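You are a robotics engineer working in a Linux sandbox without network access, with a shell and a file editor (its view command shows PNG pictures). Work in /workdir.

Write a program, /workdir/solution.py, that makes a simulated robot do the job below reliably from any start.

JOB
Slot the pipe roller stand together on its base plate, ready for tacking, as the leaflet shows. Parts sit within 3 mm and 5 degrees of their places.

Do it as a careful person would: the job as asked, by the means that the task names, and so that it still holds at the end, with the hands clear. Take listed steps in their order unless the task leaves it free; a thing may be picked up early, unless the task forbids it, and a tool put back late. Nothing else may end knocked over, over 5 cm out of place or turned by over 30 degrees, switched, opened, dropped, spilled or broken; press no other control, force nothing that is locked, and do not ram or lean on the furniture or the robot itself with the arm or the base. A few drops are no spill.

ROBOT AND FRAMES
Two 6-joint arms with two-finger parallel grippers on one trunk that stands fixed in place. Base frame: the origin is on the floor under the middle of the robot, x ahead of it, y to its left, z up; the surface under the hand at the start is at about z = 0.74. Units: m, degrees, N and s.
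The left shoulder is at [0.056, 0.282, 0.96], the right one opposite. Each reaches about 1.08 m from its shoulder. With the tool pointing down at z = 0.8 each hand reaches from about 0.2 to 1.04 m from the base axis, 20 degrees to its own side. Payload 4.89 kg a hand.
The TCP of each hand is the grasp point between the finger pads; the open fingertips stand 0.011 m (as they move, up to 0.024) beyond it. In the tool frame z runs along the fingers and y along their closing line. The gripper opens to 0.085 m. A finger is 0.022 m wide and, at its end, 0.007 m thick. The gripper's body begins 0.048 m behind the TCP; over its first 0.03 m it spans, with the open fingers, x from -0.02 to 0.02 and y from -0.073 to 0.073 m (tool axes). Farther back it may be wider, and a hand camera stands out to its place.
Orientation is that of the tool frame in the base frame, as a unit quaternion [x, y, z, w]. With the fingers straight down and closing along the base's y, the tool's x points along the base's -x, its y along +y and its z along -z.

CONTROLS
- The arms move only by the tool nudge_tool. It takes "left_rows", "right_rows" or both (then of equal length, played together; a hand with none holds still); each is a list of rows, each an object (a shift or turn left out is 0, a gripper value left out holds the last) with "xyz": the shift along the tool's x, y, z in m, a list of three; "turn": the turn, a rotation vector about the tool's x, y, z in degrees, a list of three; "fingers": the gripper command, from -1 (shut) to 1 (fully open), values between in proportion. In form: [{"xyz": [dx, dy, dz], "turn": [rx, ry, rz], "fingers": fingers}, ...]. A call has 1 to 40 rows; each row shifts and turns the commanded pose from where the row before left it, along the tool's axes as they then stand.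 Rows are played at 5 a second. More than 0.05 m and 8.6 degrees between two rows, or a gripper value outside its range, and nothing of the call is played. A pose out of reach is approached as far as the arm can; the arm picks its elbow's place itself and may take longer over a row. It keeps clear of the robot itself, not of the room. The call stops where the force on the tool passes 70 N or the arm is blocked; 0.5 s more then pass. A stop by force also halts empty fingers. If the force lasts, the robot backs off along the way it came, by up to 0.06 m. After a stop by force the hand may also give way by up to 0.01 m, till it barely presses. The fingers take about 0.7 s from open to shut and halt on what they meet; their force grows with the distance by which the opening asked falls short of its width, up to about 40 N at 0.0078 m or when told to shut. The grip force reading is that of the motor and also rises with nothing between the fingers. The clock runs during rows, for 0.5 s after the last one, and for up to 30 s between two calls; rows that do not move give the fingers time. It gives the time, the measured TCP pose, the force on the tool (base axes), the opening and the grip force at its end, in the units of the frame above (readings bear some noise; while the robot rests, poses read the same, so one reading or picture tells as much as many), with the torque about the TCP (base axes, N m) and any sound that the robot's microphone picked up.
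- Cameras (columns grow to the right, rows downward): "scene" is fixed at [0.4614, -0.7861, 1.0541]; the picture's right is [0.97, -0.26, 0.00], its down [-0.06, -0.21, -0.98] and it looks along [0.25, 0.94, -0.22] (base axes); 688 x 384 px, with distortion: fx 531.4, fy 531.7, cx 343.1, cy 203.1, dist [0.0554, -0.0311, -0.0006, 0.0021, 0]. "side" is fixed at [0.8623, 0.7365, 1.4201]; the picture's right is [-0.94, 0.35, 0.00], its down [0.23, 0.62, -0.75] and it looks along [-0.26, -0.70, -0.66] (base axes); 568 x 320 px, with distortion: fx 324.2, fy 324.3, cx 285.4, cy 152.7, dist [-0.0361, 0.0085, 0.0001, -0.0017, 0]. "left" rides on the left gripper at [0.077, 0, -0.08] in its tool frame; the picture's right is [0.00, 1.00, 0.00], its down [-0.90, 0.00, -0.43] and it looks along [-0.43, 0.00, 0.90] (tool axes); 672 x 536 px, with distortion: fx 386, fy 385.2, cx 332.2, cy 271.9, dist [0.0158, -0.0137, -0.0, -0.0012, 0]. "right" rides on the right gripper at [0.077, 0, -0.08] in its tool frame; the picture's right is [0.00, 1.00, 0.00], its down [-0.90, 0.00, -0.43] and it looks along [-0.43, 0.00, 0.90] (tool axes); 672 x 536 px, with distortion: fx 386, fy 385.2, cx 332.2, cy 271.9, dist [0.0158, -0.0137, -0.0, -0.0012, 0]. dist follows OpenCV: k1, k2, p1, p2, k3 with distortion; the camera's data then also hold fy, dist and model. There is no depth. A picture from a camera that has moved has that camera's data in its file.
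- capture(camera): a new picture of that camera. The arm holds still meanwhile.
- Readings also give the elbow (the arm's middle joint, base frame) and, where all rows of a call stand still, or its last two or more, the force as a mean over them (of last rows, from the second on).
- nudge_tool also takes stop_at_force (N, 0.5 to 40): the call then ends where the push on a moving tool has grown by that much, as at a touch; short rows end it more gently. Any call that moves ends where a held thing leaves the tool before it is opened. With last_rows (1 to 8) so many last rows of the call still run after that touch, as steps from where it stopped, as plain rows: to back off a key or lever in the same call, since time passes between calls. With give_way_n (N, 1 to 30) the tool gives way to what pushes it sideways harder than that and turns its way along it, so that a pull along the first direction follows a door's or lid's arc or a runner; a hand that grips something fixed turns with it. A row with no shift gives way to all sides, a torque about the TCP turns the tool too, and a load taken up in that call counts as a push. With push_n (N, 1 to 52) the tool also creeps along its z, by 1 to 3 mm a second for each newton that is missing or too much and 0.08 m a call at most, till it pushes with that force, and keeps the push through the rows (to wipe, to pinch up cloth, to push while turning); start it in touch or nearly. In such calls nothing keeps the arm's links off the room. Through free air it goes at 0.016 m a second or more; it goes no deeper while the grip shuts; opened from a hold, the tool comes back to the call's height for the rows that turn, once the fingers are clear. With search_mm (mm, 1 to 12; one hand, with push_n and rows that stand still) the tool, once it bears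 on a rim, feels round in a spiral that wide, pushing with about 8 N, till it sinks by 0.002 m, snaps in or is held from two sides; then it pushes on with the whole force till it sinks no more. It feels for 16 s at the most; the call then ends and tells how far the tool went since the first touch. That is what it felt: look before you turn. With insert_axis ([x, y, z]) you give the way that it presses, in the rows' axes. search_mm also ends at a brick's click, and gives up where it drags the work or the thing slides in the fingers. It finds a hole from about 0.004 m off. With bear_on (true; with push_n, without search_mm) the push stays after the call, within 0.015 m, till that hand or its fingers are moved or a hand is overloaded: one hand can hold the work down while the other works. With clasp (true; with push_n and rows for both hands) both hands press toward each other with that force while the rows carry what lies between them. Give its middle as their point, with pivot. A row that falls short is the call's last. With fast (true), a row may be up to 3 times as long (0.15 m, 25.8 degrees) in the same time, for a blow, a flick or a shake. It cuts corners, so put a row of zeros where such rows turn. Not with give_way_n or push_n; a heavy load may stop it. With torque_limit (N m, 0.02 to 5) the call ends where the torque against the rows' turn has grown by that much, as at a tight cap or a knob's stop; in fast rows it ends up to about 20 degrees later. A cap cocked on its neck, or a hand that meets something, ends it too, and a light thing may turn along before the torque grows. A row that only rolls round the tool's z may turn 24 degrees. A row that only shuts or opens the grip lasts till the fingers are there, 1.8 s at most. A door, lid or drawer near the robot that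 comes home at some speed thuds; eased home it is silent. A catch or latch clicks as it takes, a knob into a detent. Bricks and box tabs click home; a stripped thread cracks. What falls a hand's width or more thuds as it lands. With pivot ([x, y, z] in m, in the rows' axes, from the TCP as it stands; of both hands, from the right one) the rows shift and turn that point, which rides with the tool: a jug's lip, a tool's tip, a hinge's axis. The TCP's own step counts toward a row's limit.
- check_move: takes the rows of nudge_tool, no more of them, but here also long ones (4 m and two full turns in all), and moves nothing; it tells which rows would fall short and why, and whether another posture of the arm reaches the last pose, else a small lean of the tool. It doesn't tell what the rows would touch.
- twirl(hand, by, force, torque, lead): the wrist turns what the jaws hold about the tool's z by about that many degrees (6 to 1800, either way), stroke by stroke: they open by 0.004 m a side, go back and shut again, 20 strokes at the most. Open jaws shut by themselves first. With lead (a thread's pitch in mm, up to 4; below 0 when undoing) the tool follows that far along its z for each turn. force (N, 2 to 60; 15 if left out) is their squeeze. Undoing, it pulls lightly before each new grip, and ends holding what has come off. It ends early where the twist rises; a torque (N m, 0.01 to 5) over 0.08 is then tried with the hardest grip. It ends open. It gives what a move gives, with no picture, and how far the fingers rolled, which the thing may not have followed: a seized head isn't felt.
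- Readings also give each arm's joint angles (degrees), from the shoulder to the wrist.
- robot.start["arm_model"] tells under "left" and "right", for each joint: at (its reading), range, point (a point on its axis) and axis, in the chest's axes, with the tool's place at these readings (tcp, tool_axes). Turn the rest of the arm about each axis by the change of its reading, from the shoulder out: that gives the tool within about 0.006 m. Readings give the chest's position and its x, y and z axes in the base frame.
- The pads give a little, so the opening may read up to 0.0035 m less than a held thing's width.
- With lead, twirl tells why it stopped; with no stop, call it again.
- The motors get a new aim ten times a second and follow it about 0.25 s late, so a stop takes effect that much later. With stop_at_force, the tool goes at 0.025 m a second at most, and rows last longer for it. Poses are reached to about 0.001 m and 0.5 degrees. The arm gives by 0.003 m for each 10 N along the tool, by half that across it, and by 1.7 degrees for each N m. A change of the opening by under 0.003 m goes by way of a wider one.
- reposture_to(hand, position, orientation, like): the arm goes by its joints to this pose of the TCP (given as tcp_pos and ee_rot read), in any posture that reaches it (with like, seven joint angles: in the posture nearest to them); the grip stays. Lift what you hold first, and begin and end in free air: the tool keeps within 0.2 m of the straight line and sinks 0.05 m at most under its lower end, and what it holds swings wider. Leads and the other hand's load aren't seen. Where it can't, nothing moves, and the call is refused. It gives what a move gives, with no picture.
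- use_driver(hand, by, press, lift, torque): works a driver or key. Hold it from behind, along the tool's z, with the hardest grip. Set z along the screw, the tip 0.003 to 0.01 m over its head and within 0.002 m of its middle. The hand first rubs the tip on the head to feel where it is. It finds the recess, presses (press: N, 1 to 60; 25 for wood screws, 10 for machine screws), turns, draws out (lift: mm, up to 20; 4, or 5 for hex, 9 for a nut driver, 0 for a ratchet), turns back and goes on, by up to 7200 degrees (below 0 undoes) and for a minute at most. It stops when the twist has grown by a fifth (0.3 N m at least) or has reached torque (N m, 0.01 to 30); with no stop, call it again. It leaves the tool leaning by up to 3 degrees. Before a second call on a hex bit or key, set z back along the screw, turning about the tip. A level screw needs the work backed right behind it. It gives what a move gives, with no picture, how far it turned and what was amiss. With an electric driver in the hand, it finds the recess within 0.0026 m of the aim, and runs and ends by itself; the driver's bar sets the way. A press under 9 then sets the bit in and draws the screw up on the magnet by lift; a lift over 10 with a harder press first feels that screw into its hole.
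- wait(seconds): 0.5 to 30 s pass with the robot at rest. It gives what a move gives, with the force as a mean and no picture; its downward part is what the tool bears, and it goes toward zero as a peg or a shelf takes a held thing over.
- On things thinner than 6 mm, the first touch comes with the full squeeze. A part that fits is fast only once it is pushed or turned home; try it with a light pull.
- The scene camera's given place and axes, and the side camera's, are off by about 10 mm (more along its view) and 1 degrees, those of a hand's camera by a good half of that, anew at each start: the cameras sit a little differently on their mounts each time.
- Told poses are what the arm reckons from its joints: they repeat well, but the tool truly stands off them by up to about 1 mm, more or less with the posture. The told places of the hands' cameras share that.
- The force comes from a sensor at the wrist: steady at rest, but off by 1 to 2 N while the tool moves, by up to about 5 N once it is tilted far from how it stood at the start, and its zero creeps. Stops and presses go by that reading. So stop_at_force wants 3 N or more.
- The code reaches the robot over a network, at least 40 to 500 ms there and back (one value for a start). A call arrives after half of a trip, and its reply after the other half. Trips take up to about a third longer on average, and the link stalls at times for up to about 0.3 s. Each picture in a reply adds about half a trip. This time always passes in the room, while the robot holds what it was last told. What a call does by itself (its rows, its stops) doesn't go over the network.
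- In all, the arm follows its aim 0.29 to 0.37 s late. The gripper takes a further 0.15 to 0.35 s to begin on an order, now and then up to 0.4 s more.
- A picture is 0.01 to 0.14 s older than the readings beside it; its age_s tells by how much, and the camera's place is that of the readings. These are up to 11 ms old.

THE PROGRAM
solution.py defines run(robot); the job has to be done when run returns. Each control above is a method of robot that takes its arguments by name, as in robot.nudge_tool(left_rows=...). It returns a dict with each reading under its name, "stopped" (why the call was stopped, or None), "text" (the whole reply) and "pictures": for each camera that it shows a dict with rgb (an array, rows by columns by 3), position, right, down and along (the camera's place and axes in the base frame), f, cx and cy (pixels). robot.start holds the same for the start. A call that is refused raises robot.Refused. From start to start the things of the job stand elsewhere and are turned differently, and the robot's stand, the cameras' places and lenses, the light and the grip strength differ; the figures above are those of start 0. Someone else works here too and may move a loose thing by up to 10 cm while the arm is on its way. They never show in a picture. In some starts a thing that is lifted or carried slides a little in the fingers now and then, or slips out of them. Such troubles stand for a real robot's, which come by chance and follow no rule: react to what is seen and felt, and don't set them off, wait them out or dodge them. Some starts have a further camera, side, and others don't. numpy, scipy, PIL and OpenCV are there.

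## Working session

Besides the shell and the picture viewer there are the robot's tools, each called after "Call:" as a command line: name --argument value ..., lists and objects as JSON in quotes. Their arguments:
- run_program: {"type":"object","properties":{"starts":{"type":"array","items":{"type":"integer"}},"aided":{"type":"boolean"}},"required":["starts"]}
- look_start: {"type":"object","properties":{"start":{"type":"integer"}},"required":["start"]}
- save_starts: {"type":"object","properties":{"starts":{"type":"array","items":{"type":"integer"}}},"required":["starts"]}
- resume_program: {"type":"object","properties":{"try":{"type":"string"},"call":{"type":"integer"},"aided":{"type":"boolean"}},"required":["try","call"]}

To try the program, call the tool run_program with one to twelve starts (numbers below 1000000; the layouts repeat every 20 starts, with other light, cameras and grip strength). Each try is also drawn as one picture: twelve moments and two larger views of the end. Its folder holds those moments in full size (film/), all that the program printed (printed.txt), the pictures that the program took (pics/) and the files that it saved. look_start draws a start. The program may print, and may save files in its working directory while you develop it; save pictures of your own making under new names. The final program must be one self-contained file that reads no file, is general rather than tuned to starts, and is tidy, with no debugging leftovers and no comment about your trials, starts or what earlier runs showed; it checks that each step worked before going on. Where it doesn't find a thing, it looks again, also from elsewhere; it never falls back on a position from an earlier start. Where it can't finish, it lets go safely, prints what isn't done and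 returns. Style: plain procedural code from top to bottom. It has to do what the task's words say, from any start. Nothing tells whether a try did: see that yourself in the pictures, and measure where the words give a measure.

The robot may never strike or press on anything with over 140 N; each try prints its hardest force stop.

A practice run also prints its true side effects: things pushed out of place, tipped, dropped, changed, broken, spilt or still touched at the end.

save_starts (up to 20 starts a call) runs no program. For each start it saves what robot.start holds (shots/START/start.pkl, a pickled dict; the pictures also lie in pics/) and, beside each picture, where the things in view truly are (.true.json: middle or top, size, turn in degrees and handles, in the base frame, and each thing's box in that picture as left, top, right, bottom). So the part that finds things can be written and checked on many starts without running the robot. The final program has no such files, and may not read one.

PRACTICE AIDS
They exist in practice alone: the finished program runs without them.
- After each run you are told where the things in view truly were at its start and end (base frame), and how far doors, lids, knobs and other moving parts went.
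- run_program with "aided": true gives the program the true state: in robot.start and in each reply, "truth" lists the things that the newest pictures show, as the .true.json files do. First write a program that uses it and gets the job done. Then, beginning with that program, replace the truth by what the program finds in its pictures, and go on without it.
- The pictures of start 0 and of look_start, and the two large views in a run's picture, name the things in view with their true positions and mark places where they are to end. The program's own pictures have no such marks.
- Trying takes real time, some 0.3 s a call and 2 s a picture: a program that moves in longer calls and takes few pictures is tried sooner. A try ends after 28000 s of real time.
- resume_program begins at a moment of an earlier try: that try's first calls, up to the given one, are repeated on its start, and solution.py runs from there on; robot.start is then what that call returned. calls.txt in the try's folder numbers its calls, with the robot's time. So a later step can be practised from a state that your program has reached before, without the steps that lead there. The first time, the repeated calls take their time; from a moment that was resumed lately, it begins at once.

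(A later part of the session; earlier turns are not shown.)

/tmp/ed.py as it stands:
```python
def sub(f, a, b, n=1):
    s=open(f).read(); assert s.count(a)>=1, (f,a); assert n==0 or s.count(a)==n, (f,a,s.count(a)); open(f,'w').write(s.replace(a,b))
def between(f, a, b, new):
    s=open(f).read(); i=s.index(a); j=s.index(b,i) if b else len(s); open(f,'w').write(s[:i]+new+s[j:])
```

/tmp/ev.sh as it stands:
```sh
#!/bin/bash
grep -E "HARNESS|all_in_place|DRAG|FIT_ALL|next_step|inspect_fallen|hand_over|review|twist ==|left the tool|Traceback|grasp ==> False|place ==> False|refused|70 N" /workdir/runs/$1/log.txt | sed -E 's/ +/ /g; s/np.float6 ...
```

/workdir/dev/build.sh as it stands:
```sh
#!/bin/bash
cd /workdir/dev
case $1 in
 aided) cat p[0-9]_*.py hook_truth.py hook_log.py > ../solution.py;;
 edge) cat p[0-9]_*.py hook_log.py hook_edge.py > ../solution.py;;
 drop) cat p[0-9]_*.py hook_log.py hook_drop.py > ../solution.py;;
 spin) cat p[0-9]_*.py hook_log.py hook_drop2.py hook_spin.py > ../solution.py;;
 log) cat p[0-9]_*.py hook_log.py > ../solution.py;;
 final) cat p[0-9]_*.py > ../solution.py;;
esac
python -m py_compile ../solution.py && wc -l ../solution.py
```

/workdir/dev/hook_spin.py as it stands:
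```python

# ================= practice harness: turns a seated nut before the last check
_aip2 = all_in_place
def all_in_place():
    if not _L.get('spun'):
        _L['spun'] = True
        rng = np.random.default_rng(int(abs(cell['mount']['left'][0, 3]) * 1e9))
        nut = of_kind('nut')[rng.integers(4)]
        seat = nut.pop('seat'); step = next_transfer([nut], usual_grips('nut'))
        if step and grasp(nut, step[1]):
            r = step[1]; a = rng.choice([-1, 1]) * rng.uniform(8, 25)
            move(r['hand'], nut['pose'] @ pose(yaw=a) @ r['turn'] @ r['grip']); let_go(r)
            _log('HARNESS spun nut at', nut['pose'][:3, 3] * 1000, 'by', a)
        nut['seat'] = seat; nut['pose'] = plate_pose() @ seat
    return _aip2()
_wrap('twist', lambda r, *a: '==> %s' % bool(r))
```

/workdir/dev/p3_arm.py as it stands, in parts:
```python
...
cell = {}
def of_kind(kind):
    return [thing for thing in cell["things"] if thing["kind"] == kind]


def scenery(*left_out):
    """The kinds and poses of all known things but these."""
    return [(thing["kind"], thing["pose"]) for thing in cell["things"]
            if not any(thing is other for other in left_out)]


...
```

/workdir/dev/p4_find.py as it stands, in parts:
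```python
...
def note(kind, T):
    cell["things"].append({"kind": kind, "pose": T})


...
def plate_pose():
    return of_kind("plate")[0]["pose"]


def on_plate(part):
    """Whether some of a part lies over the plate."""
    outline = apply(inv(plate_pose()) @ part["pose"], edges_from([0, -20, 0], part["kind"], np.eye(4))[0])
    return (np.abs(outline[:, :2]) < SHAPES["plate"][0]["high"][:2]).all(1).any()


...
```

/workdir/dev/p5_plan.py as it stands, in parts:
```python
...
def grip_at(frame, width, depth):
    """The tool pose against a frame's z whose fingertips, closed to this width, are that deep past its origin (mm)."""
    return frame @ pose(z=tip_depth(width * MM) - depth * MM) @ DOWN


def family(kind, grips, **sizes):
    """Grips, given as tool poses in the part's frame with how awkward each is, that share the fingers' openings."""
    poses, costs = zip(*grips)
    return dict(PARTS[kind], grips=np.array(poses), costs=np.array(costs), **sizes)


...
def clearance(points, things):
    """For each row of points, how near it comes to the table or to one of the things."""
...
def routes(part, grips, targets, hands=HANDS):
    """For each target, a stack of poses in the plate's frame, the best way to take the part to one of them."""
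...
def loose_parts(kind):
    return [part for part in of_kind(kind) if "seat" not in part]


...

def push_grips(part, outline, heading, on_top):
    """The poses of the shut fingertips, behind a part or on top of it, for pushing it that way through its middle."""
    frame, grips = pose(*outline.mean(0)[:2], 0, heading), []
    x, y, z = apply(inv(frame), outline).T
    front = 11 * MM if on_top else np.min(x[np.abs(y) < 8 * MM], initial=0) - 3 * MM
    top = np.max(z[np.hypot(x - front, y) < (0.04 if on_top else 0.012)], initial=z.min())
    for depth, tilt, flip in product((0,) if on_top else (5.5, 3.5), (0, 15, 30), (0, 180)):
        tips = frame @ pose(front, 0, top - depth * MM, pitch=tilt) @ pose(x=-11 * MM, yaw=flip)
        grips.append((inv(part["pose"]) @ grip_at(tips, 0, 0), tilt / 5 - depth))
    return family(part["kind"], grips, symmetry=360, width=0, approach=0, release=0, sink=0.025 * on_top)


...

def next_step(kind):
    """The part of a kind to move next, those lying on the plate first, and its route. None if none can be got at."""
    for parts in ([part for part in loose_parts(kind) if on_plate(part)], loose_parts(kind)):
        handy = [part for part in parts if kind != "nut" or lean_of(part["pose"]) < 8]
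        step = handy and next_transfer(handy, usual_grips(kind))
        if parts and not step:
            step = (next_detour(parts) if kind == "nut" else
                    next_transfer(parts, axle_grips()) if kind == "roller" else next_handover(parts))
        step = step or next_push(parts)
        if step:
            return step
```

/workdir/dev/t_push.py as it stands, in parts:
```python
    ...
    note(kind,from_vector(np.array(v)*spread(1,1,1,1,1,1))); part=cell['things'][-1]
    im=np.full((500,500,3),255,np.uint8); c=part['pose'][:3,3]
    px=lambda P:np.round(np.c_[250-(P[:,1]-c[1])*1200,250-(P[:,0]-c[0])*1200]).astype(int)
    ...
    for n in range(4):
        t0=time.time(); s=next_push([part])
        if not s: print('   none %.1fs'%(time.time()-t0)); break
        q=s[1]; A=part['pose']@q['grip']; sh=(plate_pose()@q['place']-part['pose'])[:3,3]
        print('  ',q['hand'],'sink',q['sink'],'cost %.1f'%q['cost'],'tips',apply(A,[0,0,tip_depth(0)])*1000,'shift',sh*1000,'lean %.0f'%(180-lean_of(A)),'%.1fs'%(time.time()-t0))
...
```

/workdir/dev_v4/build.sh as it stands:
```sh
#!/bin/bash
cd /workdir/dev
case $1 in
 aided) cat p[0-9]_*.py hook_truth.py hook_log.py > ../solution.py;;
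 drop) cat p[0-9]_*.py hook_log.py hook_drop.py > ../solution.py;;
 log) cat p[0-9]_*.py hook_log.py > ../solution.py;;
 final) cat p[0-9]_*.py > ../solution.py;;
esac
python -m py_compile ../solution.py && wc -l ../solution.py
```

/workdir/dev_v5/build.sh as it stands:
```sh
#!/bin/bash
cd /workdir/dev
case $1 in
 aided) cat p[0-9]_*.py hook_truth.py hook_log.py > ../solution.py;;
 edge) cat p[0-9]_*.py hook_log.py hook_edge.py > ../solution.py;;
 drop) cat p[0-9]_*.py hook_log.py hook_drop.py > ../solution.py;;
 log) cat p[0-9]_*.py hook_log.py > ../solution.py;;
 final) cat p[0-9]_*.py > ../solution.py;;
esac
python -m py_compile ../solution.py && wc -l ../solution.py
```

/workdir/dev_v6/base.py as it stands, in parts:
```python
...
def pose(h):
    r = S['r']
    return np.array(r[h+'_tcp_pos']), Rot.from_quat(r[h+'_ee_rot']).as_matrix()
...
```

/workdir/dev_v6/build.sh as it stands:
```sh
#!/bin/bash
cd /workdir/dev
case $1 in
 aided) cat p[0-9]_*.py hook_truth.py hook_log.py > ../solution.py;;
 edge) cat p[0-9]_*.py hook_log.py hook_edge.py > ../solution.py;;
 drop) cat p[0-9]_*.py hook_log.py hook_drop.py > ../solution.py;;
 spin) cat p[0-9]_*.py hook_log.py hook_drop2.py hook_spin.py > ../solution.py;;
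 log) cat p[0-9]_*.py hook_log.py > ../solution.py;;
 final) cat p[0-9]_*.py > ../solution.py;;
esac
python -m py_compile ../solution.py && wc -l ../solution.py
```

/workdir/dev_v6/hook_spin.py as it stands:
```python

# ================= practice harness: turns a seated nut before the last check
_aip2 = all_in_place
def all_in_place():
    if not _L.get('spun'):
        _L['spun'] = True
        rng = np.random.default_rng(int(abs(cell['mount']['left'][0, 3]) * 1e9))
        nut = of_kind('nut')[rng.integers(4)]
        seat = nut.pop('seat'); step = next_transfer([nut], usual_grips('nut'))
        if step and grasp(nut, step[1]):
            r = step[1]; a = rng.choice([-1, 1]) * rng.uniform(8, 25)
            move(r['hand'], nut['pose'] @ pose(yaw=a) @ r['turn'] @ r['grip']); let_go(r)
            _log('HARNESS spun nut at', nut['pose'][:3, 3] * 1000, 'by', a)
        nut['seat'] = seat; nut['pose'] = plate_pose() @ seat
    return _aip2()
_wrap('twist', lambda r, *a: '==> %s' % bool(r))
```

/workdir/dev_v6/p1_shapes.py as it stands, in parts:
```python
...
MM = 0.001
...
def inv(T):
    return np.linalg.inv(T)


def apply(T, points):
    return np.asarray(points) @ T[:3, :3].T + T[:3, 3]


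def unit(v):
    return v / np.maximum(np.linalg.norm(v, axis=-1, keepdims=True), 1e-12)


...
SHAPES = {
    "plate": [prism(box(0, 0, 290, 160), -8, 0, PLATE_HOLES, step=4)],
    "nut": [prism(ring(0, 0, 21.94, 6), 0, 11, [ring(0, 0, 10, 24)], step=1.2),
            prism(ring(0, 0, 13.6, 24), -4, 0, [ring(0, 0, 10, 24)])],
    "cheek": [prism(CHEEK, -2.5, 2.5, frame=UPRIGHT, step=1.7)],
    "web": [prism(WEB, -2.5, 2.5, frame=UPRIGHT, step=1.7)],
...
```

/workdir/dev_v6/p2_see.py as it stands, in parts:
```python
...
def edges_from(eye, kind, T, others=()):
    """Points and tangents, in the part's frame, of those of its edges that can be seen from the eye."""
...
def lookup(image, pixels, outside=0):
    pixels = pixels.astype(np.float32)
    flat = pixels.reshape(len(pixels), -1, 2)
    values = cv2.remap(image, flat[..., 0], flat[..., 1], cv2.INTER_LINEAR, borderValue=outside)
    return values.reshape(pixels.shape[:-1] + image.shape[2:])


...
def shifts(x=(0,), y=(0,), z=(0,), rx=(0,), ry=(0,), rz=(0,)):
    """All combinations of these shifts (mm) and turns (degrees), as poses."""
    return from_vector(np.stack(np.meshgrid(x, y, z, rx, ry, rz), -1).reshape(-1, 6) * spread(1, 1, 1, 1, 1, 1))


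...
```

View /tmp/a.png

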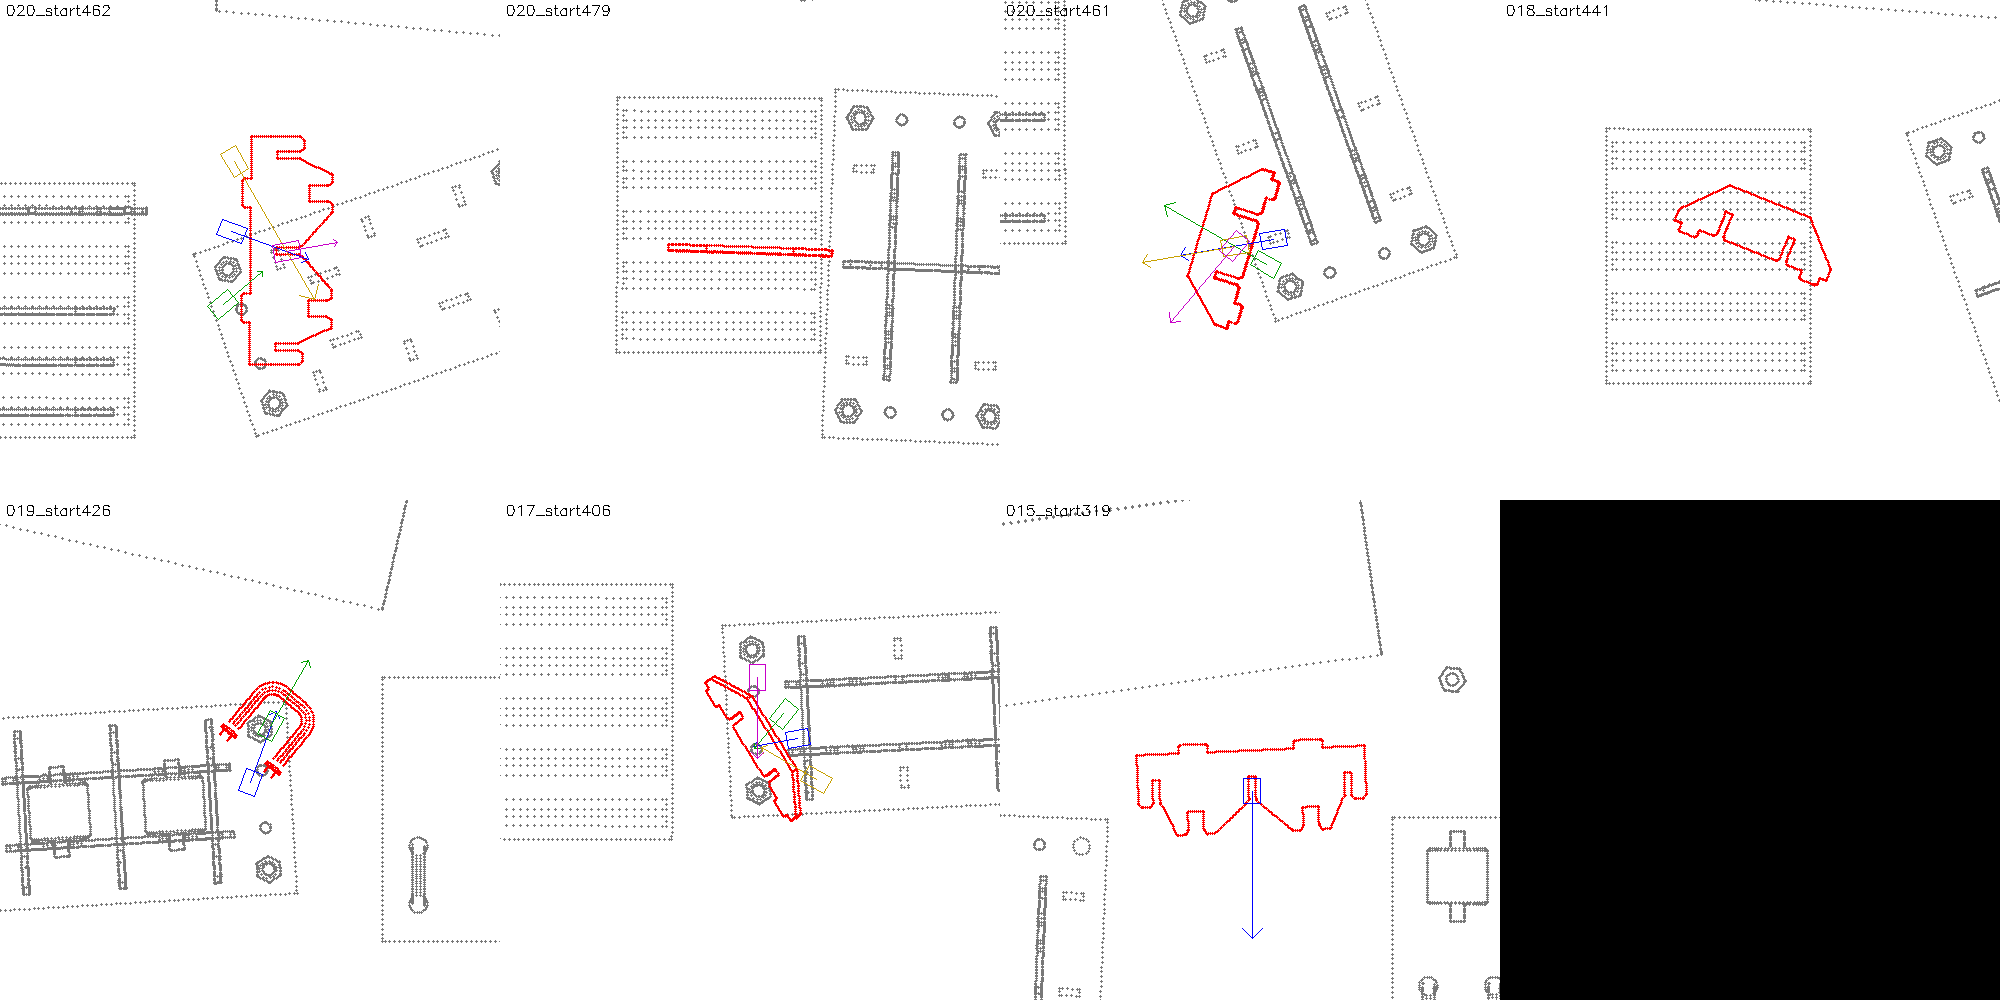

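```bash
cd /workdir/dev; cat > /tmp/e3.py <<'EOF'
exec(open('/tmp/ed.py').read())
f='p5_plan.py'
between(f,'def push_grips(','def next_step(','''def outline_of(part):
    return apply(part["pose"], np.vstack([edges_from([0, 0, z], part["kind"], part["pose"])[0] for z in (-20, 20)]))


def push_grips(part, way, on_top):
    """The poses of the shut fingertips, behind a part or on top of it, for pushing it that way through its middle."""
    outline, grips = outline_of(part), []
    frame = pose(*outline.mean(0)[:2], 0, np.degrees(np.arctan2(way[1], way[0])))
    x, y, z = apply(inv(frame), outline).T
    front = 11 * MM if on_top else np.min(x[np.abs(y) < 8 * MM], initial=0) - 3 * MM
    top = np.max(z[np.hypot(x - front, y) < (0.04 if on_top else 0.012)], initial=z.min())
    for depth, tilt, flip in product((0,) if on_top else (5.5, 3.5, 2.5), (0, 15, 30), (0, 180)):
        tips = frame @ pose(front, 0, top - depth * MM, pitch=tilt) @ pose(x=-11 * MM, yaw=flip)
        grips.append((inv(part["pose"]) @ grip_at(tips, 0, 0), tilt / 5 - 3 * depth))
    return family(part["kind"], grips, symmetry=360, width=0, approach=0, release=0, sink=0.025 * on_top)


def push_gains(part, ways):
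    """How much better a part would lie at each point of these straight ways: with more room, and not too far out."""
    outline, span, lengths = outline_of(part), np.arange(-280, 281, 2) * MM, np.linalg.norm(ways, axis=2) / MM
    middle, bottom = outline.mean(0), max(outline[:, 2].min(), outline[:, 2].max() - 0.025, cell["table"])
    grid = np.stack(np.meshgrid(middle[0] + span, middle[1] + span, bottom + np.array([4, 14]) * MM), -1)
    room = 2 * cv2.distanceTransform((clearance(grid, scenery(part)) > MM).astype(np.uint8), cv2.DIST_L2, 5)
    swept = outline[outline[:, 2] >= bottom][::5] - middle + ways[:, :, None]
    room = lookup(room, (swept[..., :2] - span[0]) / (2 * MM))
    overlap, ahead = (room < 0.5).mean(2), middle[0] + ways[..., 0]
    passable = np.maximum.accumulate(overlap, 1) < overlap[0, 0] + 0.03
    passable &= ahead > min(middle[0] - MM, of_kind("board")[0]["pose"][0, 3] - 0.17)
    worth = np.minimum(room.min(2), 32) - np.abs(lengths - 35) / 10 - 0.4 * np.maximum(ahead - 0.82, 0) / MM
    return passable * (worth - worth[0, 0])


def next_push(parts):
    """A part that lies hemmed in or far out, and a route, not tried yet, that pushes it into the open."""
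    ways = (shifts(rz=range(0, 360, 10))[:, None] @ shifts(x=np.arange(0, 151, 5)))[..., :3, 3]
    options = [(gains.max() / (3 if on_top else 1), part, points[gains.argmax()], on_top) for part in parts
               for points, gains in zip(ways, push_gains(part, ways)) for on_top in (False, True) if gains.max() > 3]
    for _, part, way, on_top in sorted(options, key=lambda option: -option[0]):
        attempt = np.r_[part["pose"][:3, 3] / 0.008, 2 * unit(way), 2 * on_top]
        if all(np.linalg.norm(attempt - tried) > 1 for tried in cell["pushes"]):
            end = inv(plate_pose()) @ pose(*way) @ part["pose"]
            route = routes(part, push_grips(part, way, on_top), [end[None]])[0]
            if np.isfinite(route["cost"]):
                cell["pushes"].append(attempt)
                return part, dict(route, way="push")


''')
f='p4_find.py'
sub(f,'''def on_plate(part):
    """Whether some of a part lies over the plate."""
    outline = apply(inv(plate_pose()) @ part["pose"], edges_from([0, -20, 0], part["kind"], np.eye(4))[0])
    return (np.abs(outline[:, :2]) < SHAPES["plate"][0]["high"][:2]).all(1).any()
''','''def outline_of(part):
    return apply(part["pose"], np.vstack([edges_from([0, 0, z], part["kind"], part["pose"])[0] for z in (-20, 20)]))


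def on_plate(part):
    """Whether some of a part lies well over the plate."""
    outline = apply(inv(plate_pose()), outline_of(part))
    return (np.abs(outline[:, :2]) < SHAPES["plate"][0]["high"][:2] - 0.01).all(1).any()
''')
between('p5_plan.py','def outline_of(','def push_grips(','')
sub('t_push.py',"    im=np.full","    if '479' in run: note('web',pose(.768,.351,.7565,90))\n    im=np.full")
sub('t_push.py',"next_push([part])","next_push(loose_parts(kind) if '479' in run else [part])")
sub('t_push.py',"A=part['pose']@q['grip']; sh=(plate_pose()@q['place']-part['pose'])","A=s[0]['pose']@q['grip']; sh=(plate_pose()@q['place']-s[0]['pose'])")
EOF
python /tmp/e3.py; awk 'length>120' p*.py; python t_push.py; python - <<'EOF'
import cv2; im=cv2.imread('/tmp/a.png'); cv2.imwrite('/tmp/a.png',cv2.resize(im,None,fx=.7,fy=.7,interpolation=cv2.INTER_AREA))
EOF
```

```text
020_start462 cheek on plate True
   left sink 0.0 cost 17.5 tips [818.15 232.39 755.5 ] shift [-10.42 -59.09   0.  ] lean 30 1.1s
   left sink 0.0 cost 6.7 tips [854.47 241.37 749.1 ] shift [-57.85 -68.94   0.  ] lean 0 0.9s
   left sink 0.0 cost 9.5 tips [766.15 241.8  748.91] shift [ 25.71 -30.64   0.  ] lean 0 0.9s
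   left sink 0.025 cost 15.5 tips [810.49 188.95 752.35] shift [  6.95 -39.39   0.  ] lean 0 0.7s
020_start479 web on plate False
   left sink 0.0 cost -1.5 tips [772.52 314.1  803.19] shift [30.31 17.5   0.  ] lean 30 1.2s
   left sink 0.0 cost -1.4 tips [773.77 337.04 803.05] shift [ 26.81 -22.5    0.  ] lean 30 1.3s
   left sink 0.0 cost -15.0 tips [772.99 295.37 795.82] shift [17.5  30.31  0.  ] lean 0 1.3s
   left sink 0.0 cost -5.8 tips [774.74 323.88 801.15] shift [30. -0.  0.] lean 30 1.3s
020_start461 web on plate True
   left sink 0.0 cost 4.8 tips [708.15  91.16 752.28] shift [-13.02  73.86   0.  ] lean 15 0.8s
   left sink 0.0 cost 4.3 tips [734.54  84.92 754.29] shift [-51.42  61.28   0.  ] lean 15 0.8s
   left sink 0.0 cost 9.9 tips [692.98  96.86 753.32] shift [29.07 79.87  0.  ] lean 15 0.8s
   left sink 0.025 cost 16.1 tips [702.53 123.08 755.3 ] shift [-13.02  73.86   0.  ] lean 0 0.7s
018_start441 web on plate False
   left sink 0.0 cost -0.2 tips [848.18 251.74 764.29] shift [-11.97  32.89   0.  ] lean 0 0.7s
   left sink 0.0 cost 0.9 tips [864.84 276.94 764.4 ] shift [-26.81  22.5    0.  ] lean 0 0.7s
   left sink 0.0 cost 0.6 tips [873.42 300.07 764.5 ] shift [-34.47   6.08   0.  ] lean 0 0.7s
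   left sink 0.0 cost 0.5 tips [885.82 329.32 764.61] shift [-32.89 -11.97   0.  ] lean 0 0.7s
019_start426 handle on plate True
   right sink 0.0 cost 13.1 tips [632.35  64.67 758.23] shift [ 56.38 -20.52   0.  ] lean 30 1.1s
   left sink 0.025 cost 16.4 tips [679.21  47.62 762.03] shift [ 51.96 -30.     0.  ] lean 0 0.8s
   left sink 0.0 cost -1.1 tips [623.73  37.84 757.09] shift [9.85 1.74 0.  ] lean 0 1.0s
   left sink 0.025 cost 16.6 tips [679.21  47.62 762.7 ] shift [10.  0.  0.] lean 0 0.8s
017_start406 web on plate True
   left sink 0.0 cost -2.2 tips [588.52 260.24 791.53] shift [-6.08 34.47  0.  ] lean 30 0.7s
   left sink 0.0 cost -3.7 tips [602.68 269.95 790.77] shift [-22.5   26.81   0.  ] lean 30 0.8s
   left sink 0.0 cost -5.9 tips [621.84 279.61 786.81] shift [-42.29  15.39   0.  ] lean 15 0.8s
   left sink 0.0 cost -3.1 tips [554.21 244.76 789.12] shift [25.  43.3  0. ] lean 0 0.8s
015_start319 cheek on plate False
   right sink 0.0 cost 18.3 tips [987.63 -27.55 747.19] shift [-120.    0.    0.] lean 30 0.6s
   right sink 0.025 cost 20.1 tips [940.76 -27.55 747.06] shift [-120.    0.    0.] lean 15 0.7s
   none 0.6s
```

View /tmp/a.png

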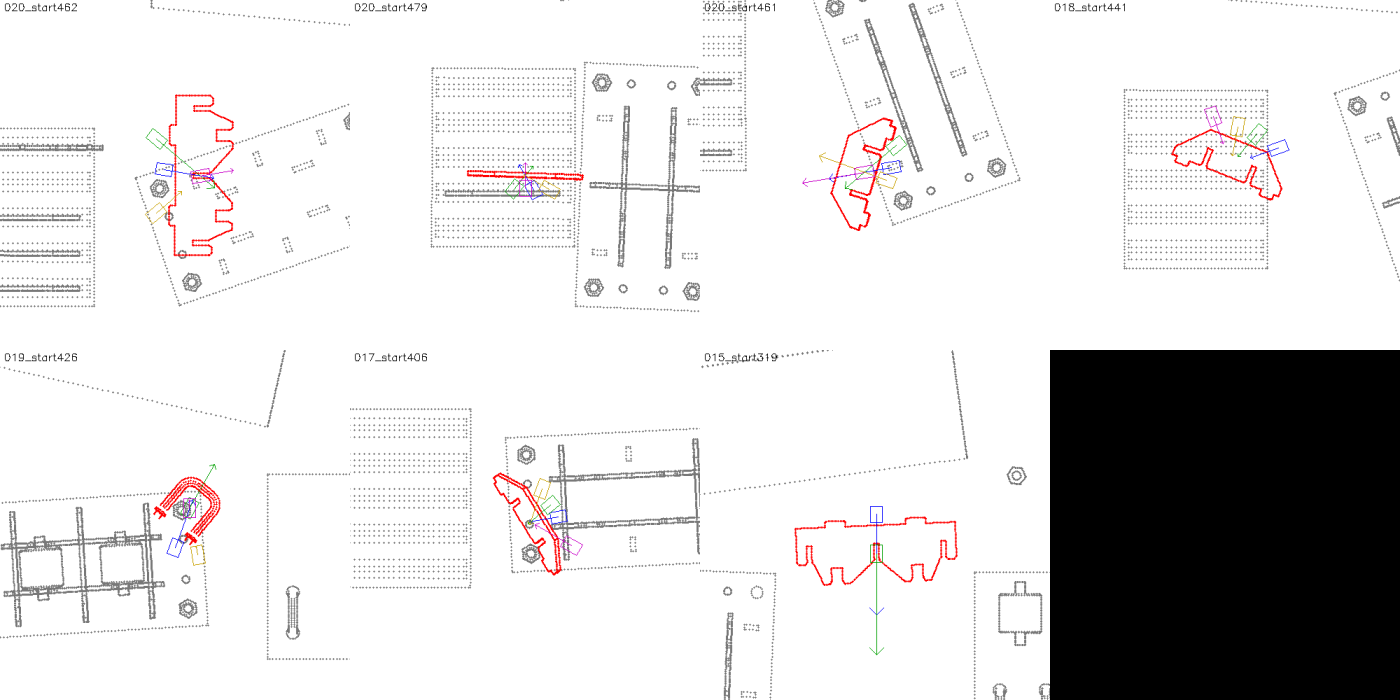

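```bash
cd /workdir/dev; grep -h "^t=" ../runs/018*/printed.txt | tr '\n' ';'; cat >> hook_spin.py <<'EOF'
_ns = next_step
def next_step(kind):
    return _ns(kind) if cell['reading']['t'] < 2000 else 1 / 0
EOF
./build.sh spin
```

```text
t=1251 real=1356 views=121;t=1169 real=1285 views=110;t=1294 real=1364 views=112;t=998 real=1155 views=101;t=1096 real=1261 views=110;t=988 real=1099 views=101;t=1042 real=1252 views=101;t=995 real=1157 views=101;t=1002 real=1132 views=104;t=1667 real=3311 views=171;t=1651 real=1803 views=202;t=1220 real=1296 views=119;1765 ../solution.py
```

Call:
run_program --starts '[462,479,467,473,476,470]' --aided true

```text
start 462: the program ran to its end; ended at 1797 s after 461 calls; force stops 0; side effects: none; picture: runs/021_start462/film.png
truly, at the start (base frame, m): slotted base plate middle [0.779, 0.103, 0.744], turned -71.0 degrees; cross web middle [0.676, 0.4, 0.775], turned -90.0 degrees; cross web middle [0.718, 0.4, 0.775], turned -90.0 degrees; cross web middle [0.76, 0.4, 0.775], turned -90.0 degrees; notched side cheek middle [0.802, 0.4, 0.787], turned -90.0 degrees; notched side cheek middle [0.844, 0.4, 0.787], turned -90.0 degrees; orange roller middle [0.82, -0.149, 0.777], turned -90.0 degrees; loop handle middle [0.705, -0.125, 0.779], turned -90.0 degrees; orange roller middle [0.82, -0.259, 0.777], turned -90.0 degrees; loop handle middle [0.705, -0.18, 0.779], turned -90.0 degrees; coppered weld nut middle [0.809, 0.04, 0.755], turned -14.0 degrees; coppered weld nut middle [0.61, -0.284, 0.747], turned -132.0 degrees; coppered weld nut middle [0.938, -0.135, 0.747], turned -83.0 degrees; coppered weld nut middle [0.759, -0.051, 0.755], turned -33.0 degrees
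truly, at the end (base frame, m): slotted base plate middle [0.778, 0.102, 0.744], turned -70.0 degrees; cross web middle [0.676, 0.4, 0.775], turned -90.0 degrees; cross web middle [0.718, 0.4, 0.775], turned -90.0 degrees; cross web middle [0.76, 0.4, 0.775], turned -90.0 degrees; notched side cheek middle [0.81, 0.282, 0.796], turned -88.0 degrees; notched side cheek middle [0.751, 0.093, 0.778], turned 110.0 degrees; orange roller middle [0.82, -0.149, 0.777], turned -90.0 degrees; loop handle middle [0.705, -0.125, 0.779], turned -90.0 degrees; orange roller middle [0.82, -0.259, 0.777], turned -90.0 degrees; loop handle middle [0.705, -0.18, 0.779], turned -90.0 degrees; coppered weld nut middle [0.792, 0.237, 0.751], turned -10.0 degrees; coppered weld nut middle [0.763, -0.033, 0.751], turned -130.0 degrees; coppered weld nut middle [0.874, 0.008, 0.751], turned -70.0 degrees; coppered weld nut middle [0.68, 0.197, 0.751], turned -11.0 degrees
Not done: 1 of the cheeks not seated
Not done: 3 of the webs not seated
Not done: 2 of the rollers not seated
Not done: 2 of the handles not seated
t=1797 real=4904 views=170

start 479: the program ran to its end; ended at 1815 s after 688 calls; force stops 0; side effects: none; picture: runs/021_start479/film.png
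truly, at the start (base frame, m): slotted base plate middle [0.776, 0.18, 0.744], turned -2.0 degrees; cross web middle [0.726, 0.35, 0.775], turned -90.0 degrees; cross web middle [0.768, 0.35, 0.775], turned -90.0 degrees; cross web middle [0.81, 0.35, 0.775], turned -90.0 degrees; notched side cheek middle [0.852, 0.35, 0.787], turned -90.0 degrees; notched side cheek middle [0.894, 0.35, 0.787], turned -90.0 degrees; orange roller middle [0.87, -0.199, 0.777], turned -90.0 degrees; loop handle middle [0.755, -0.175, 0.779], turned -90.0 degrees; orange roller middle [0.87, -0.309, 0.777], turned -90.0 degrees; loop handle middle [0.755, -0.23, 0.779], turned -90.0 degrees; coppered weld nut middle [0.638, -0.313, 0.747], turned 84.0 degrees; coppered weld nut middle [0.754, -0.114, 0.747], turned 69.0 degrees; coppered weld nut middle [0.933, -0.11, 0.747], turned 147.0 degrees; coppered weld nut middle [1.035, -0.195, 0.747], turned 54.0 degrees
truly, at the end (base frame, m): slotted base plate middle [0.775, 0.178, 0.744], turned -2.0 degrees; cross web middle [0.855, 0.175, 0.766], turned -92.0 degrees; cross web middle [0.695, 0.18, 0.766], turned -92.0 degrees; cross web middle [0.775, 0.178, 0.766], turned -92.0 degrees; notched side cheek middle [0.774, 0.15, 0.778], turned 178.0 degrees; notched side cheek middle [0.776, 0.206, 0.778], turned 178.0 degrees; orange roller middle [0.823, 0.176, 0.803], turned -2.0 degrees; loop handle middle [0.653, 0.182, 0.775], turned -2.0 degrees; orange roller middle [0.727, 0.178, 0.803], turned -2.0 degrees; loop handle middle [0.897, 0.174, 0.775], turned 178.0 degrees; coppered weld nut middle [0.651, 0.122, 0.751], turned 118.0 degrees; coppered weld nut middle [0.899, 0.232, 0.751], turned -123.0 degrees; coppered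 weld nut middle [0.895, 0.114, 0.751], turned -62.0 degrees; coppered weld nut middle [0.655, 0.241, 0.751], turned 59.0 degrees
t=1815 real=2292 views=177

start 467: the program ran to its end; ended at 2024 s after 616 calls; force stops 0; side effects: none; picture: runs/021_start467/film.png
truly, at the start (base frame, m): slotted base plate middle [0.605, 0.059, 0.744], turned 3.0 degrees; cross web middle [0.576, 0.3, 0.775], turned -90.0 degrees; cross web middle [0.618, 0.3, 0.775], turned -90.0 degrees; cross web middle [0.66, 0.3, 0.775], turned -90.0 degrees; notched side cheek middle [0.702, 0.3, 0.787], turned -90.0 degrees; notched side cheek middle [0.744, 0.3, 0.787], turned -90.0 degrees; orange roller middle [0.72, -0.249, 0.777], turned -90.0 degrees; loop handle middle [0.605, -0.225, 0.779], turned -90.0 degrees; orange roller middle [0.72, -0.359, 0.777], turned -90.0 degrees; loop handle middle [0.605, -0.28, 0.779], turned -90.0 degrees; coppered weld nut middle [0.849, -0.142, 0.747], turned -7.0 degrees; coppered weld nut middle [0.682, -0.06, 0.747], turned 17.0 degrees; coppered weld nut middle [0.638, -0.131, 0.747], turned -158.0 degrees; coppered weld nut middle [0.635, -0.066, 0.747], turned -107.0 degrees; folding rule middle [1.04, -0.46, 0.757], turned -82.0 degrees
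truly, at the end (base frame, m): slotted base plate middle [0.604, 0.053, 0.744], turned 0.0 degrees; cross web middle [0.605, 0.053, 0.766], turned 90.0 degrees; cross web middle [0.524, 0.053, 0.766], turned 90.0 degrees; cross web middle [0.685, 0.053, 0.766], turned 90.0 degrees; notched side cheek middle [0.605, 0.081, 0.778], turned -180.0 degrees; notched side cheek middle [0.604, 0.025, 0.778], turned 0.0 degrees; orange roller middle [0.72, -0.249, 0.777], turned -90.0 degrees; loop handle middle [0.605, -0.225, 0.779], turned -90.0 degrees; orange roller middle [0.72, -0.359, 0.777], turned -90.0 degrees; loop handle middle [0.605, -0.28, 0.779], turned -90.0 degrees; coppered weld nut middle [0.482, -0.006, 0.751], turned -60.0 degrees; coppered weld nut middle [0.482, 0.111, 0.751], turned -1.0 degrees; coppered weld nut middle [0.726, 0.112, 0.751], turned -179.0 degrees; coppered weld nut middle [0.726, -0.006, 0.751], turned -119.0 degrees; roller stand leaflet middle [0.995, 0.004, 0.873], turned -86.0 degrees
    ~~~~^^^^^^^^^^^^^^^
  File "solution.py", line 1628, in run
    if not all(fit_all(kind) for kind in PARTS) or all_in_place():
           ~~~^^^^^^^^^^^^^^^^^^^^^^^^^^^^^^^^^
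  File "solution.py", line 1628, in <genexpr>
    if not all(fit_all(kind) for kind in PARTS) or all_in_place():
               ~~~~~~~^^^^^^
  File "solution.py", line 1595, in fit_all
    step = next_step(kind)
  File "solution.py", line 1765, in next_step
    return _ns(kind) if cell['reading']['t'] < 2000 else 1 / 0
                                                         ~~^~~
ZeroDivisionError: division by zero

t=2023 real=3795 views=190

start 473: the program ran to its end; ended at 1545 s after 555 calls; force stops 0; side effects: none; picture: runs/021_start473/film.png
truly, at the start (base frame, m): slotted base plate middle [0.746, 0.036, 0.744], turned -102.0 degrees; cross web middle [0.676, 0.35, 0.775], turned -90.0 degrees; cross web middle [0.718, 0.35, 0.775], turned -90.0 degrees; cross web middle [0.76, 0.35, 0.775], turned -90.0 degrees; notched side cheek middle [0.802, 0.35, 0.787], turned -90.0 degrees; notched side cheek middle [0.844, 0.35, 0.787], turned -90.0 degrees; orange roller middle [0.82, -0.199, 0.777], turned -90.0 degrees; loop handle middle [0.705, -0.175, 0.779], turned -90.0 degrees; orange roller middle [0.82, -0.309, 0.777], turned -90.0 degrees; loop handle middle [0.705, -0.23, 0.779], turned -90.0 degrees; coppered weld nut middle [0.761, -0.013, 0.755], turned 92.0 degrees; coppered weld nut middle [0.772, -0.081, 0.755], turned 109.0 degrees; coppered weld nut middle [0.579, 0.005, 0.747], turned 45.0 degrees; coppered weld nut middle [0.569, -0.064, 0.747], turned 125.0 degrees
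truly, at the end (base frame, m): slotted base plate middle [0.746, 0.036, 0.744], turned -102.0 degrees; cross web middle [0.73, -0.042, 0.766], turned 168.0 degrees; cross web middle [0.763, 0.115, 0.766], turned -12.0 degrees; cross web middle [0.746, 0.036, 0.766], turned 168.0 degrees; notched side cheek middle [0.774, 0.03, 0.778], turned -102.0 degrees; notched side cheek middle [0.719, 0.042, 0.778], turned 78.0 degrees; orange roller middle [0.756, 0.083, 0.803], turned -102.0 degrees; loop handle middle [0.772, 0.156, 0.775], turned -102.0 degrees; orange roller middle [0.736, -0.011, 0.803], turned -102.0 degrees; loop handle middle [0.722, -0.083, 0.775], turned -102.0 degrees; coppered weld nut middle [0.713, 0.168, 0.751], turned 78.0 degrees; coppered weld nut middle [0.664, -0.071, 0.751], turned 78.0 degrees; coppered weld nut middle [0.829, 0.144, 0.751], turned 18.0 degrees; coppered weld nut middle [0.779, -0.095, 0.751], turned 138.0 degrees
t=1545 real=1596 views=146

start 476: the program ran to its end; ended at 1852 s after 640 calls; force stops 0; side effects: none; picture: runs/021_start476/film.png
truly, at the start (base frame, m): slotted base plate middle [0.608, 0.021, 0.744], turned -109.0 degrees; cross web middle [0.576, 0.3, 0.775], turned -90.0 degrees; cross web middle [0.618, 0.3, 0.775], turned -90.0 degrees; cross web middle [0.66, 0.3, 0.775], turned -90.0 degrees; notched side cheek middle [0.702, 0.3, 0.787], turned -90.0 degrees; notched side cheek middle [0.744, 0.3, 0.787], turned -90.0 degrees; orange roller middle [0.72, -0.249, 0.777], turned -90.0 degrees; loop handle middle [0.605, -0.225, 0.779], turned -90.0 degrees; orange roller middle [0.72, -0.359, 0.777], turned -90.0 degrees; loop handle middle [0.605, -0.28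, 0.779], turned -90.0 degrees; coppered weld nut middle [0.528, -0.025, 0.755], turned -39.0 degrees; coppered weld nut middle [0.651, -0.487, 0.747], turned -132.0 degrees; coppered weld nut middle [0.52, -0.467, 0.747], turned -84.0 degrees; coppered weld nut middle [0.494, -0.221, 0.747], turned 150.0 degrees
truly, at the end (base frame, m): slotted base plate middle [0.608, 0.021, 0.744], turned -109.0 degrees; cross web middle [0.581, -0.055, 0.766], turned -19.0 degrees; cross web middle [0.634, 0.096, 0.766], turned 161.0 degrees; cross web middle [0.608, 0.021, 0.766], turned -19.0 degrees; notched side cheek middle [0.634, 0.012, 0.778], turned 71.0 degrees; notched side cheek middle [0.581, 0.03, 0.778], turned 71.0 degrees; orange roller middle [0.593, -0.024, 0.803], turned -109.0 degrees; loop handle middle [0.568, -0.094, 0.775], turned -109.0 degrees; orange roller middle [0.623, 0.067, 0.803], turned -109.0 degrees; loop handle middle [0.648, 0.136, 0.775], turned -109.0 degrees; coppered weld nut middle [0.623, -0.113, 0.751], turned -49.0 degrees; coppered weld nut middle [0.512, -0.075, 0.751], turned -169.0 degrees; coppered weld nut middle [0.592, 0.156, 0.751], turned -109.0 degrees; coppered weld nut middle [0.704, 0.117, 0.751], turned 131.0 degrees
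t=1852 real=2414 views=172

start 470: the program ran to its end; ended at 2064 s after 718 calls; force stops 0; side effects: none; picture: runs/021_start470/film.png
truly, at the start (base frame, m): slotted base plate middle [0.747, 0.105, 0.744], turned -68.0 degrees; cross web middle [0.626, 0.4, 0.775], turned -90.0 degrees; cross web middle [0.668, 0.4, 0.775], turned -90.0 degrees; cross web middle [0.71, 0.4, 0.775], turned -90.0 degrees; notched side cheek middle [0.752, 0.4, 0.787], turned -90.0 degrees; notched side cheek middle [0.794, 0.4, 0.787], turned -90.0 degrees; orange roller middle [0.77, -0.149, 0.777], turned -90.0 degrees; loop handle middle [0.655, -0.125, 0.779], turned -90.0 degrees; orange roller middle [0.77, -0.259, 0.777], turned -90.0 degrees; loop handle middle [0.655, -0.18, 0.779], turned -90.0 degrees; coppered weld nut middle [0.748, -0.021, 0.755], turned -146.0 degrees; coppered weld nut middle [0.563, 0.024, 0.747], turned 13.0 degrees; coppered weld nut middle [0.563, -0.106, 0.747], turned 66.0 degrees; coppered weld nut middle [0.894, -0.237, 0.747], turned -64.0 degrees; roller stand leaflet middle [1.031, 0.131, 0.873], turned -89.0 degrees
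truly, at the end (base frame, m): slotted base plate middle [0.747, 0.105, 0.744], turned -68.0 degrees; cross web middle [0.748, 0.105, 0.766], turned -158.0 degrees; cross web middle [0.717, 0.179, 0.766], turned -158.0 degrees; cross web middle [0.778, 0.031, 0.766], turned -158.0 degrees; notched side cheek middle [0.722, 0.095, 0.778], turned 112.0 degrees; notched side cheek middle [0.774, 0.116, 0.778], turned 112.0 degrees; orange roller middle [0.766, 0.061, 0.803], turned -68.0 degrees; loop handle middle [0.702, 0.218, 0.775], turned -68.0 degrees; orange roller middle [0.728, 0.15, 0.803], turned -68.0 degrees; loop handle middle [0.794, -0.008, 0.775], turned -68.0 degrees; coppered weld nut middle [0.647, 0.197, 0.751], turned -128.0 degrees; coppered weld nut middle [0.738, -0.03, 0.751], turned 56.0 degrees; coppered weld nut middle [0.756, 0.24, 0.751], turned 113.0 degrees; coppered weld nut middle [0.848, 0.014, 0.751], turned -68.0 degrees
t=2064 real=3126 views=213
```

```bash
for r in 462 467 470; do echo == $r; /tmp/ev.sh 021_start$r 125 | grep -v "seat nut\|seated nut"; done; for r in 479 473 476; do echo == $r;  /tmp/ev.sh 021_start$r 110 | grep -E "HARN|push|twist|False$|handover"; done
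```

```text
== 462
 454 seat cheek at [802 400 756] lean 1 left cost 0 tool lean 1/0
 484 HARNESS lets go of cheek at [802 320 909]
 535 review ==> False NOT SEATED cheek
 578 insp cheek v64 spot [802 320] ==> False best 0 
 626 insp cheek v67 spot [ 530 -458. ] ==> False best 0 
 673 insp cheek v70 spot [ 530 -356] ==> False best 0 
 673 none
 750 review ==> False NOT SEATED cheek
 790 insp cheek v84 spot [802 320] ==> False best 0 
 837 insp cheek v87 spot [490 347] ==> False best 0 
 886 insp cheek v90 spot [ 530 -453] ==> False best 0 
 886 seat cheek at [844 400 756] lean 0 left cost -0 tool lean 0/0
 973 review ==> True seated cheek
 973 none
1020 review ==> False NOT SEATED cheek
1054 insp cheek v107 spot [802 320] ==> False best 0 
1101 insp cheek v110 spot [1098 614] ==> False best 0 
1147 insp cheek v113 spot [483 48] ==> False best 0 
1147 none
1229 review ==> False NOT SEATED cheek
1265 insp cheek v125 spot [802 320] ==> False best 0 
1312 insp cheek v128 spot [506 372] ==> False best 0 
1358 insp cheek v131 spot [506 303] ==> False best 0 
1358 none
1433 review ==> False NOT SEATED cheek
1467 insp cheek v143 spot [802 320] ==> False best 0 
1513 insp cheek v146 spot [1102 549] ==> False best 0 
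1560 insp cheek v149 spot [530 214] ==> False best 0 
1560 none
1636 review ==> False NOT SEATED cheek
1668 insp cheek v161 spot [802 320] ==> False best 0 
1714 insp cheek v164 spot [483 39] ==> False best 0 
1761 insp cheek v167 spot [490 334 ] ==> False best 0 
== 467
 488 seat cheek at [702 299 756 ] lean 0 left cost 0 tool lean 0/0
 518 HARNESS lets go of cheek at [691. 274 909]
 574 review ==> False NOT SEATED cheek
 617 insp cheek v64 spot [691 274] ==> True (([673, 250, 770, 60, 55, 73]), (75.59713315998337)) best 0 
 617 push cheek at [673 250 770] lean 76 left cost -3 tool lean 0/0
 661 insp cheek v67 spot [700 98] ==> False best 0 
 738 review ==> False NOT SEATED cheek
 782 insp cheek v81 spot [692 99] ==> False best 0 
 829 insp cheek v84 spot [698 247 ] ==> True (([673 , 250, 768, 59, 53, 73]), (73.9938359872353)) best 0 
 829 push cheek at [673 250 768] lean 74 left cost 12 tool lean 0/0
 881 insp cheek v87 spot [677 105] ==> True (([672, 237 , 773, 84, 57, 80]), (90.51188460474384)) best 0 
 881 push cheek at [746 299 756] lean 1 left cost -14 tool lean 0/0
 943 insp cheek v90 spot [753 300] ==> False best 0 
1025 review ==> False NOT SEATED cheek
1077 insp cheek v104 spot [753 300] ==> True (([671, 236, 774, 83, 59, 80]), (90.81335279615301)) best 0 
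1077 push cheek at [744 298 756] lean 0 left cost -16 tool lean 0/0
1126 insp cheek v107 spot [774 316 ] ==> False best 0 
1211 review ==> False NOT SEATED cheek
1259 insp cheek v121 spot [774 316 ] ==> True (([671, 237, 774, 82 , 59, 80]), (90.55960030942975)) best 0 
1259 push cheek at [671 237 774] lean 91 left cost -1 tool lean 0/0
1306 insp cheek v124 spot [699 224] ==> True (([673, 224, 776, 80, 60, 81]), (89.46219195015887)) best 0 
1306 push cheek at [673 224 776] lean 89 left cost -1 tool lean 0/0
1373 insp cheek v127 spot [683 116] ==> False best 0 
1452 review ==> False NOT SEATED cheek
1503 insp cheek v141 spot [675 116] ==> True (([673, 224, 769, 81, 60, 81]), (89.87423027743625)) best 0 
1503 seat cheek at [744 299 756] lean 1 left cost 19 tool lean 40/40
1566 review ==> True seated cheek
1566 handover cheek at [673 224 769] lean 90 left cost 18 tool lean 17/45
1615 hand_over ==> seat
1653 review ==> True seated cheek
1653 seat web at [660 300 756] lean 0 left cost 0 tool lean 0/0
1690 HARNESS lets go of web at [531. 64 909]
1746 review ==> False NOT SEATED web
1802 insp web v170 spot [459 71] ==> True (([440, 63, 747, 46, 80, 89]), (80.88334865225667)) best 0 
1802 handover web at [440 63 747] lean 81 right cost 8 tool lean 10/45
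1856 hand_over ==> seat
1899 review ==> True seated web
1899 seat web at [618 300 756] lean 0 left cost 0 tool lean 0/0
1961 review ==> True seated web
1961 seat web at [576 300 756] lean 0 left cost 0 tool lean 0/0
2023 review ==> True seated web
2023 Traceback (most recent call last):
 if not all(fit_all(kind) for kind in PARTS) or all_in_place():
 step = next_step(kind)
 File "solution.py", line 1765, in next_step
== 470
 469 seat cheek at [752 398 756] lean 0 left cost 0 tool lean 0/0
 502 HARNESS lets go of cheek at [768 192 909]
 555 review ==> False NOT SEATED cheek
 601 insp cheek v64 spot [ 458 -282] ==> False best 0 
 650 insp cheek v67 spot [768 192] ==> True (([769, 192, 754, 0, 0, -24]), (0.13183191801979224)) best 0 
 650 seat cheek at [769 192 754] lean 0 left cost -0 tool lean 0/0
 709 review ==> True seated cheek
 709 seat cheek at [794 399 756] lean 0 left cost -0 tool lean 0/0
 764 review ==> True seated cheek
 764 seat web at [710 398 756] lean 0 left cost -0 tool lean 0/0
 790 HARNESS lets go of web at [715 268 909]
 845 review ==> False NOT SEATED web
 897 insp web v94 spot [460 163 ] ==> False best 0 
 946 insp web v97 spot [ 459 -291] ==> True (([ 458, -227, 755 , -9, -5, -89]), (9.709443494023592)) best 0 
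 946 seat web at [668 400 756] lean 0 left cost -0 tool lean 0/0
1038 review ==> True seated web
1038 seat web at [626 400 756] lean 0 left cost -0 tool lean 0/0
1097 review ==> True seated web
1097 seat web at [ 458 -227 755 ] lean 10 left cost -0 tool lean 10/0
1109 grasp ==> False
1197 review ==> False NOT SEATED web
1233 insp web v126 spot [722 246] ==> True (([706, 257, 748, 63, 37, 45]), (71.20226928958893)) best 0 
1233 handover web at [706 257 748] lean 71 left cost 13 tool lean 19/45
1253 #432 left {} p [736 277 843] F [0, 0, -0] w 0 stopped in row 11 (left hand): the held thing left the tool
1308 review ==> False NOT SEATED web
1344 insp web v139 spot [723 249] ==> True (([706, 260, 748, 64, 34, 41]), (71.41490770685192)) best 0 
1344 handover web at [706 260 748] lean 71 left cost 10 tool lean 19/45
1393 hand_over ==> seat
1434 review ==> True seated web
1434 seat roller at [ 771. -148 776] lean 0 right cost 1 tool lean 0/0
1492 review ==> True seated roller
1492 seat roller at [ 770 -259 776] lean 0 right cost 1 tool lean 12/12
1549 review ==> True seated roller
1549 seat handle at [ 654 -180 752] lean 0 right cost -0 tool lean 0/0
1577 HARNESS lets go of handle at [793 -8 910]
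1635 review ==> False NOT SEATED handle
1647 review ==> True seated handle
1647 seat handle at [ 655 -125 752] lean 1 left cost -0 tool lean 1/0
1665 #582 left {} p [ 653 -125 875] F [-0, 0, 0] w 0 stopped in row 10 (left hand): the held thing left the tool
1704 seat handle at [ 653 -123 752] lean 1 left cost -0 tool lean 1/0
1734 #609 left {} p [679 43 910. ] F [-0, 1, 0] w 0 stopped in row 9 (left hand): the held thing left the tool
1737 place ==> False
1785 review ==> False NOT SEATED handle
1823 insp handle v189 spot [718 -30 ] ==> True (([699, -35, 753 , 66, 74, 72]), (90.67141188761543)) best 0 
1823 handover handle at [699 -35 753 ] lean 91 right cost 10 tool lean 1/45
1899 hand_over ==> seat
1935 review ==> True seated handle
1958 HARNESS spun nut at [847 12 748] by 20.385662050520274
1995 review ==> True NOT SEATED nut
1995 all_in_place ==> False [0, 0, 0, 0, 0, 0, 0, 0, 0, 0, 0, 0, 0]
1995 twist nut at [846 12 748] lean 0 left cost 5 tool lean 0/0
2020 twist ==> True
2055 all_in_place ==> True [0, 0, 0, 0, 0, 0, 0, 0, 0, 0, 0, 0, 0]
== 479
 373 place ==> False
 652 place ==> False
 775 HARNESS lets go of cheek at [782 217. 909]
 870 handover cheek at [783 206 750] lean 90 left cost 10 tool lean 0/45
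1030 HARNESS lets go of web at [809 349. 847]
1392 HARNESS lets go of handle at [ 753. -224 909]
1597 handover handle at [ 789 -239 760] lean 90 right cost 8 tool lean 6/45
1712 HARNESS spun nut at [650 121 748] by -23.627459429132482
1746 twist nut at [650 122 748] lean 1 left cost 4 tool lean 1/0
1769 twist ==> True
== 473
 524 HARNESS lets go of cheek at [802. 350 845]
 726 HARNESS lets go of web at [679 327 909]
 905 handover web at [676 322 769] lean 62 left cost 14 tool lean 28/45
1215 HARNESS lets go of handle at [ 704 -229 872. ]
1411 HARNESS spun nut at [713 167 748] by -14.900481466604289
1459 twist nut at [713 167 748] lean 1 left cost 3 tool lean 1/0
1487 twist ==> True
== 476
 512 HARNESS lets go of cheek at [638 156 910]
 612 handover cheek at [651 156 755] lean 82 right cost 9 tool lean 11/45
 812 HARNESS lets go of web at [622 245 910]
1049 handover web at [784 144 741] lean 90 left cost 12 tool lean 0/45
1292 HARNESS lets go of handle at [ 614 -190. 909]
1534 handover handle at [ 464 -230 747] lean 92 left cost 9 tool lean 2/45
1661 HARNESS spun nut at [511 -74 747] by 17.08587867151794
1726 twist nut at [704 116 747] lean 1 left cost 3 tool lean 1/0
1758 twist ==> True
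1770 twist nut at [511 -74 747] lean 1 left cost 4 tool lean 1/0
1795 twist ==> True
```

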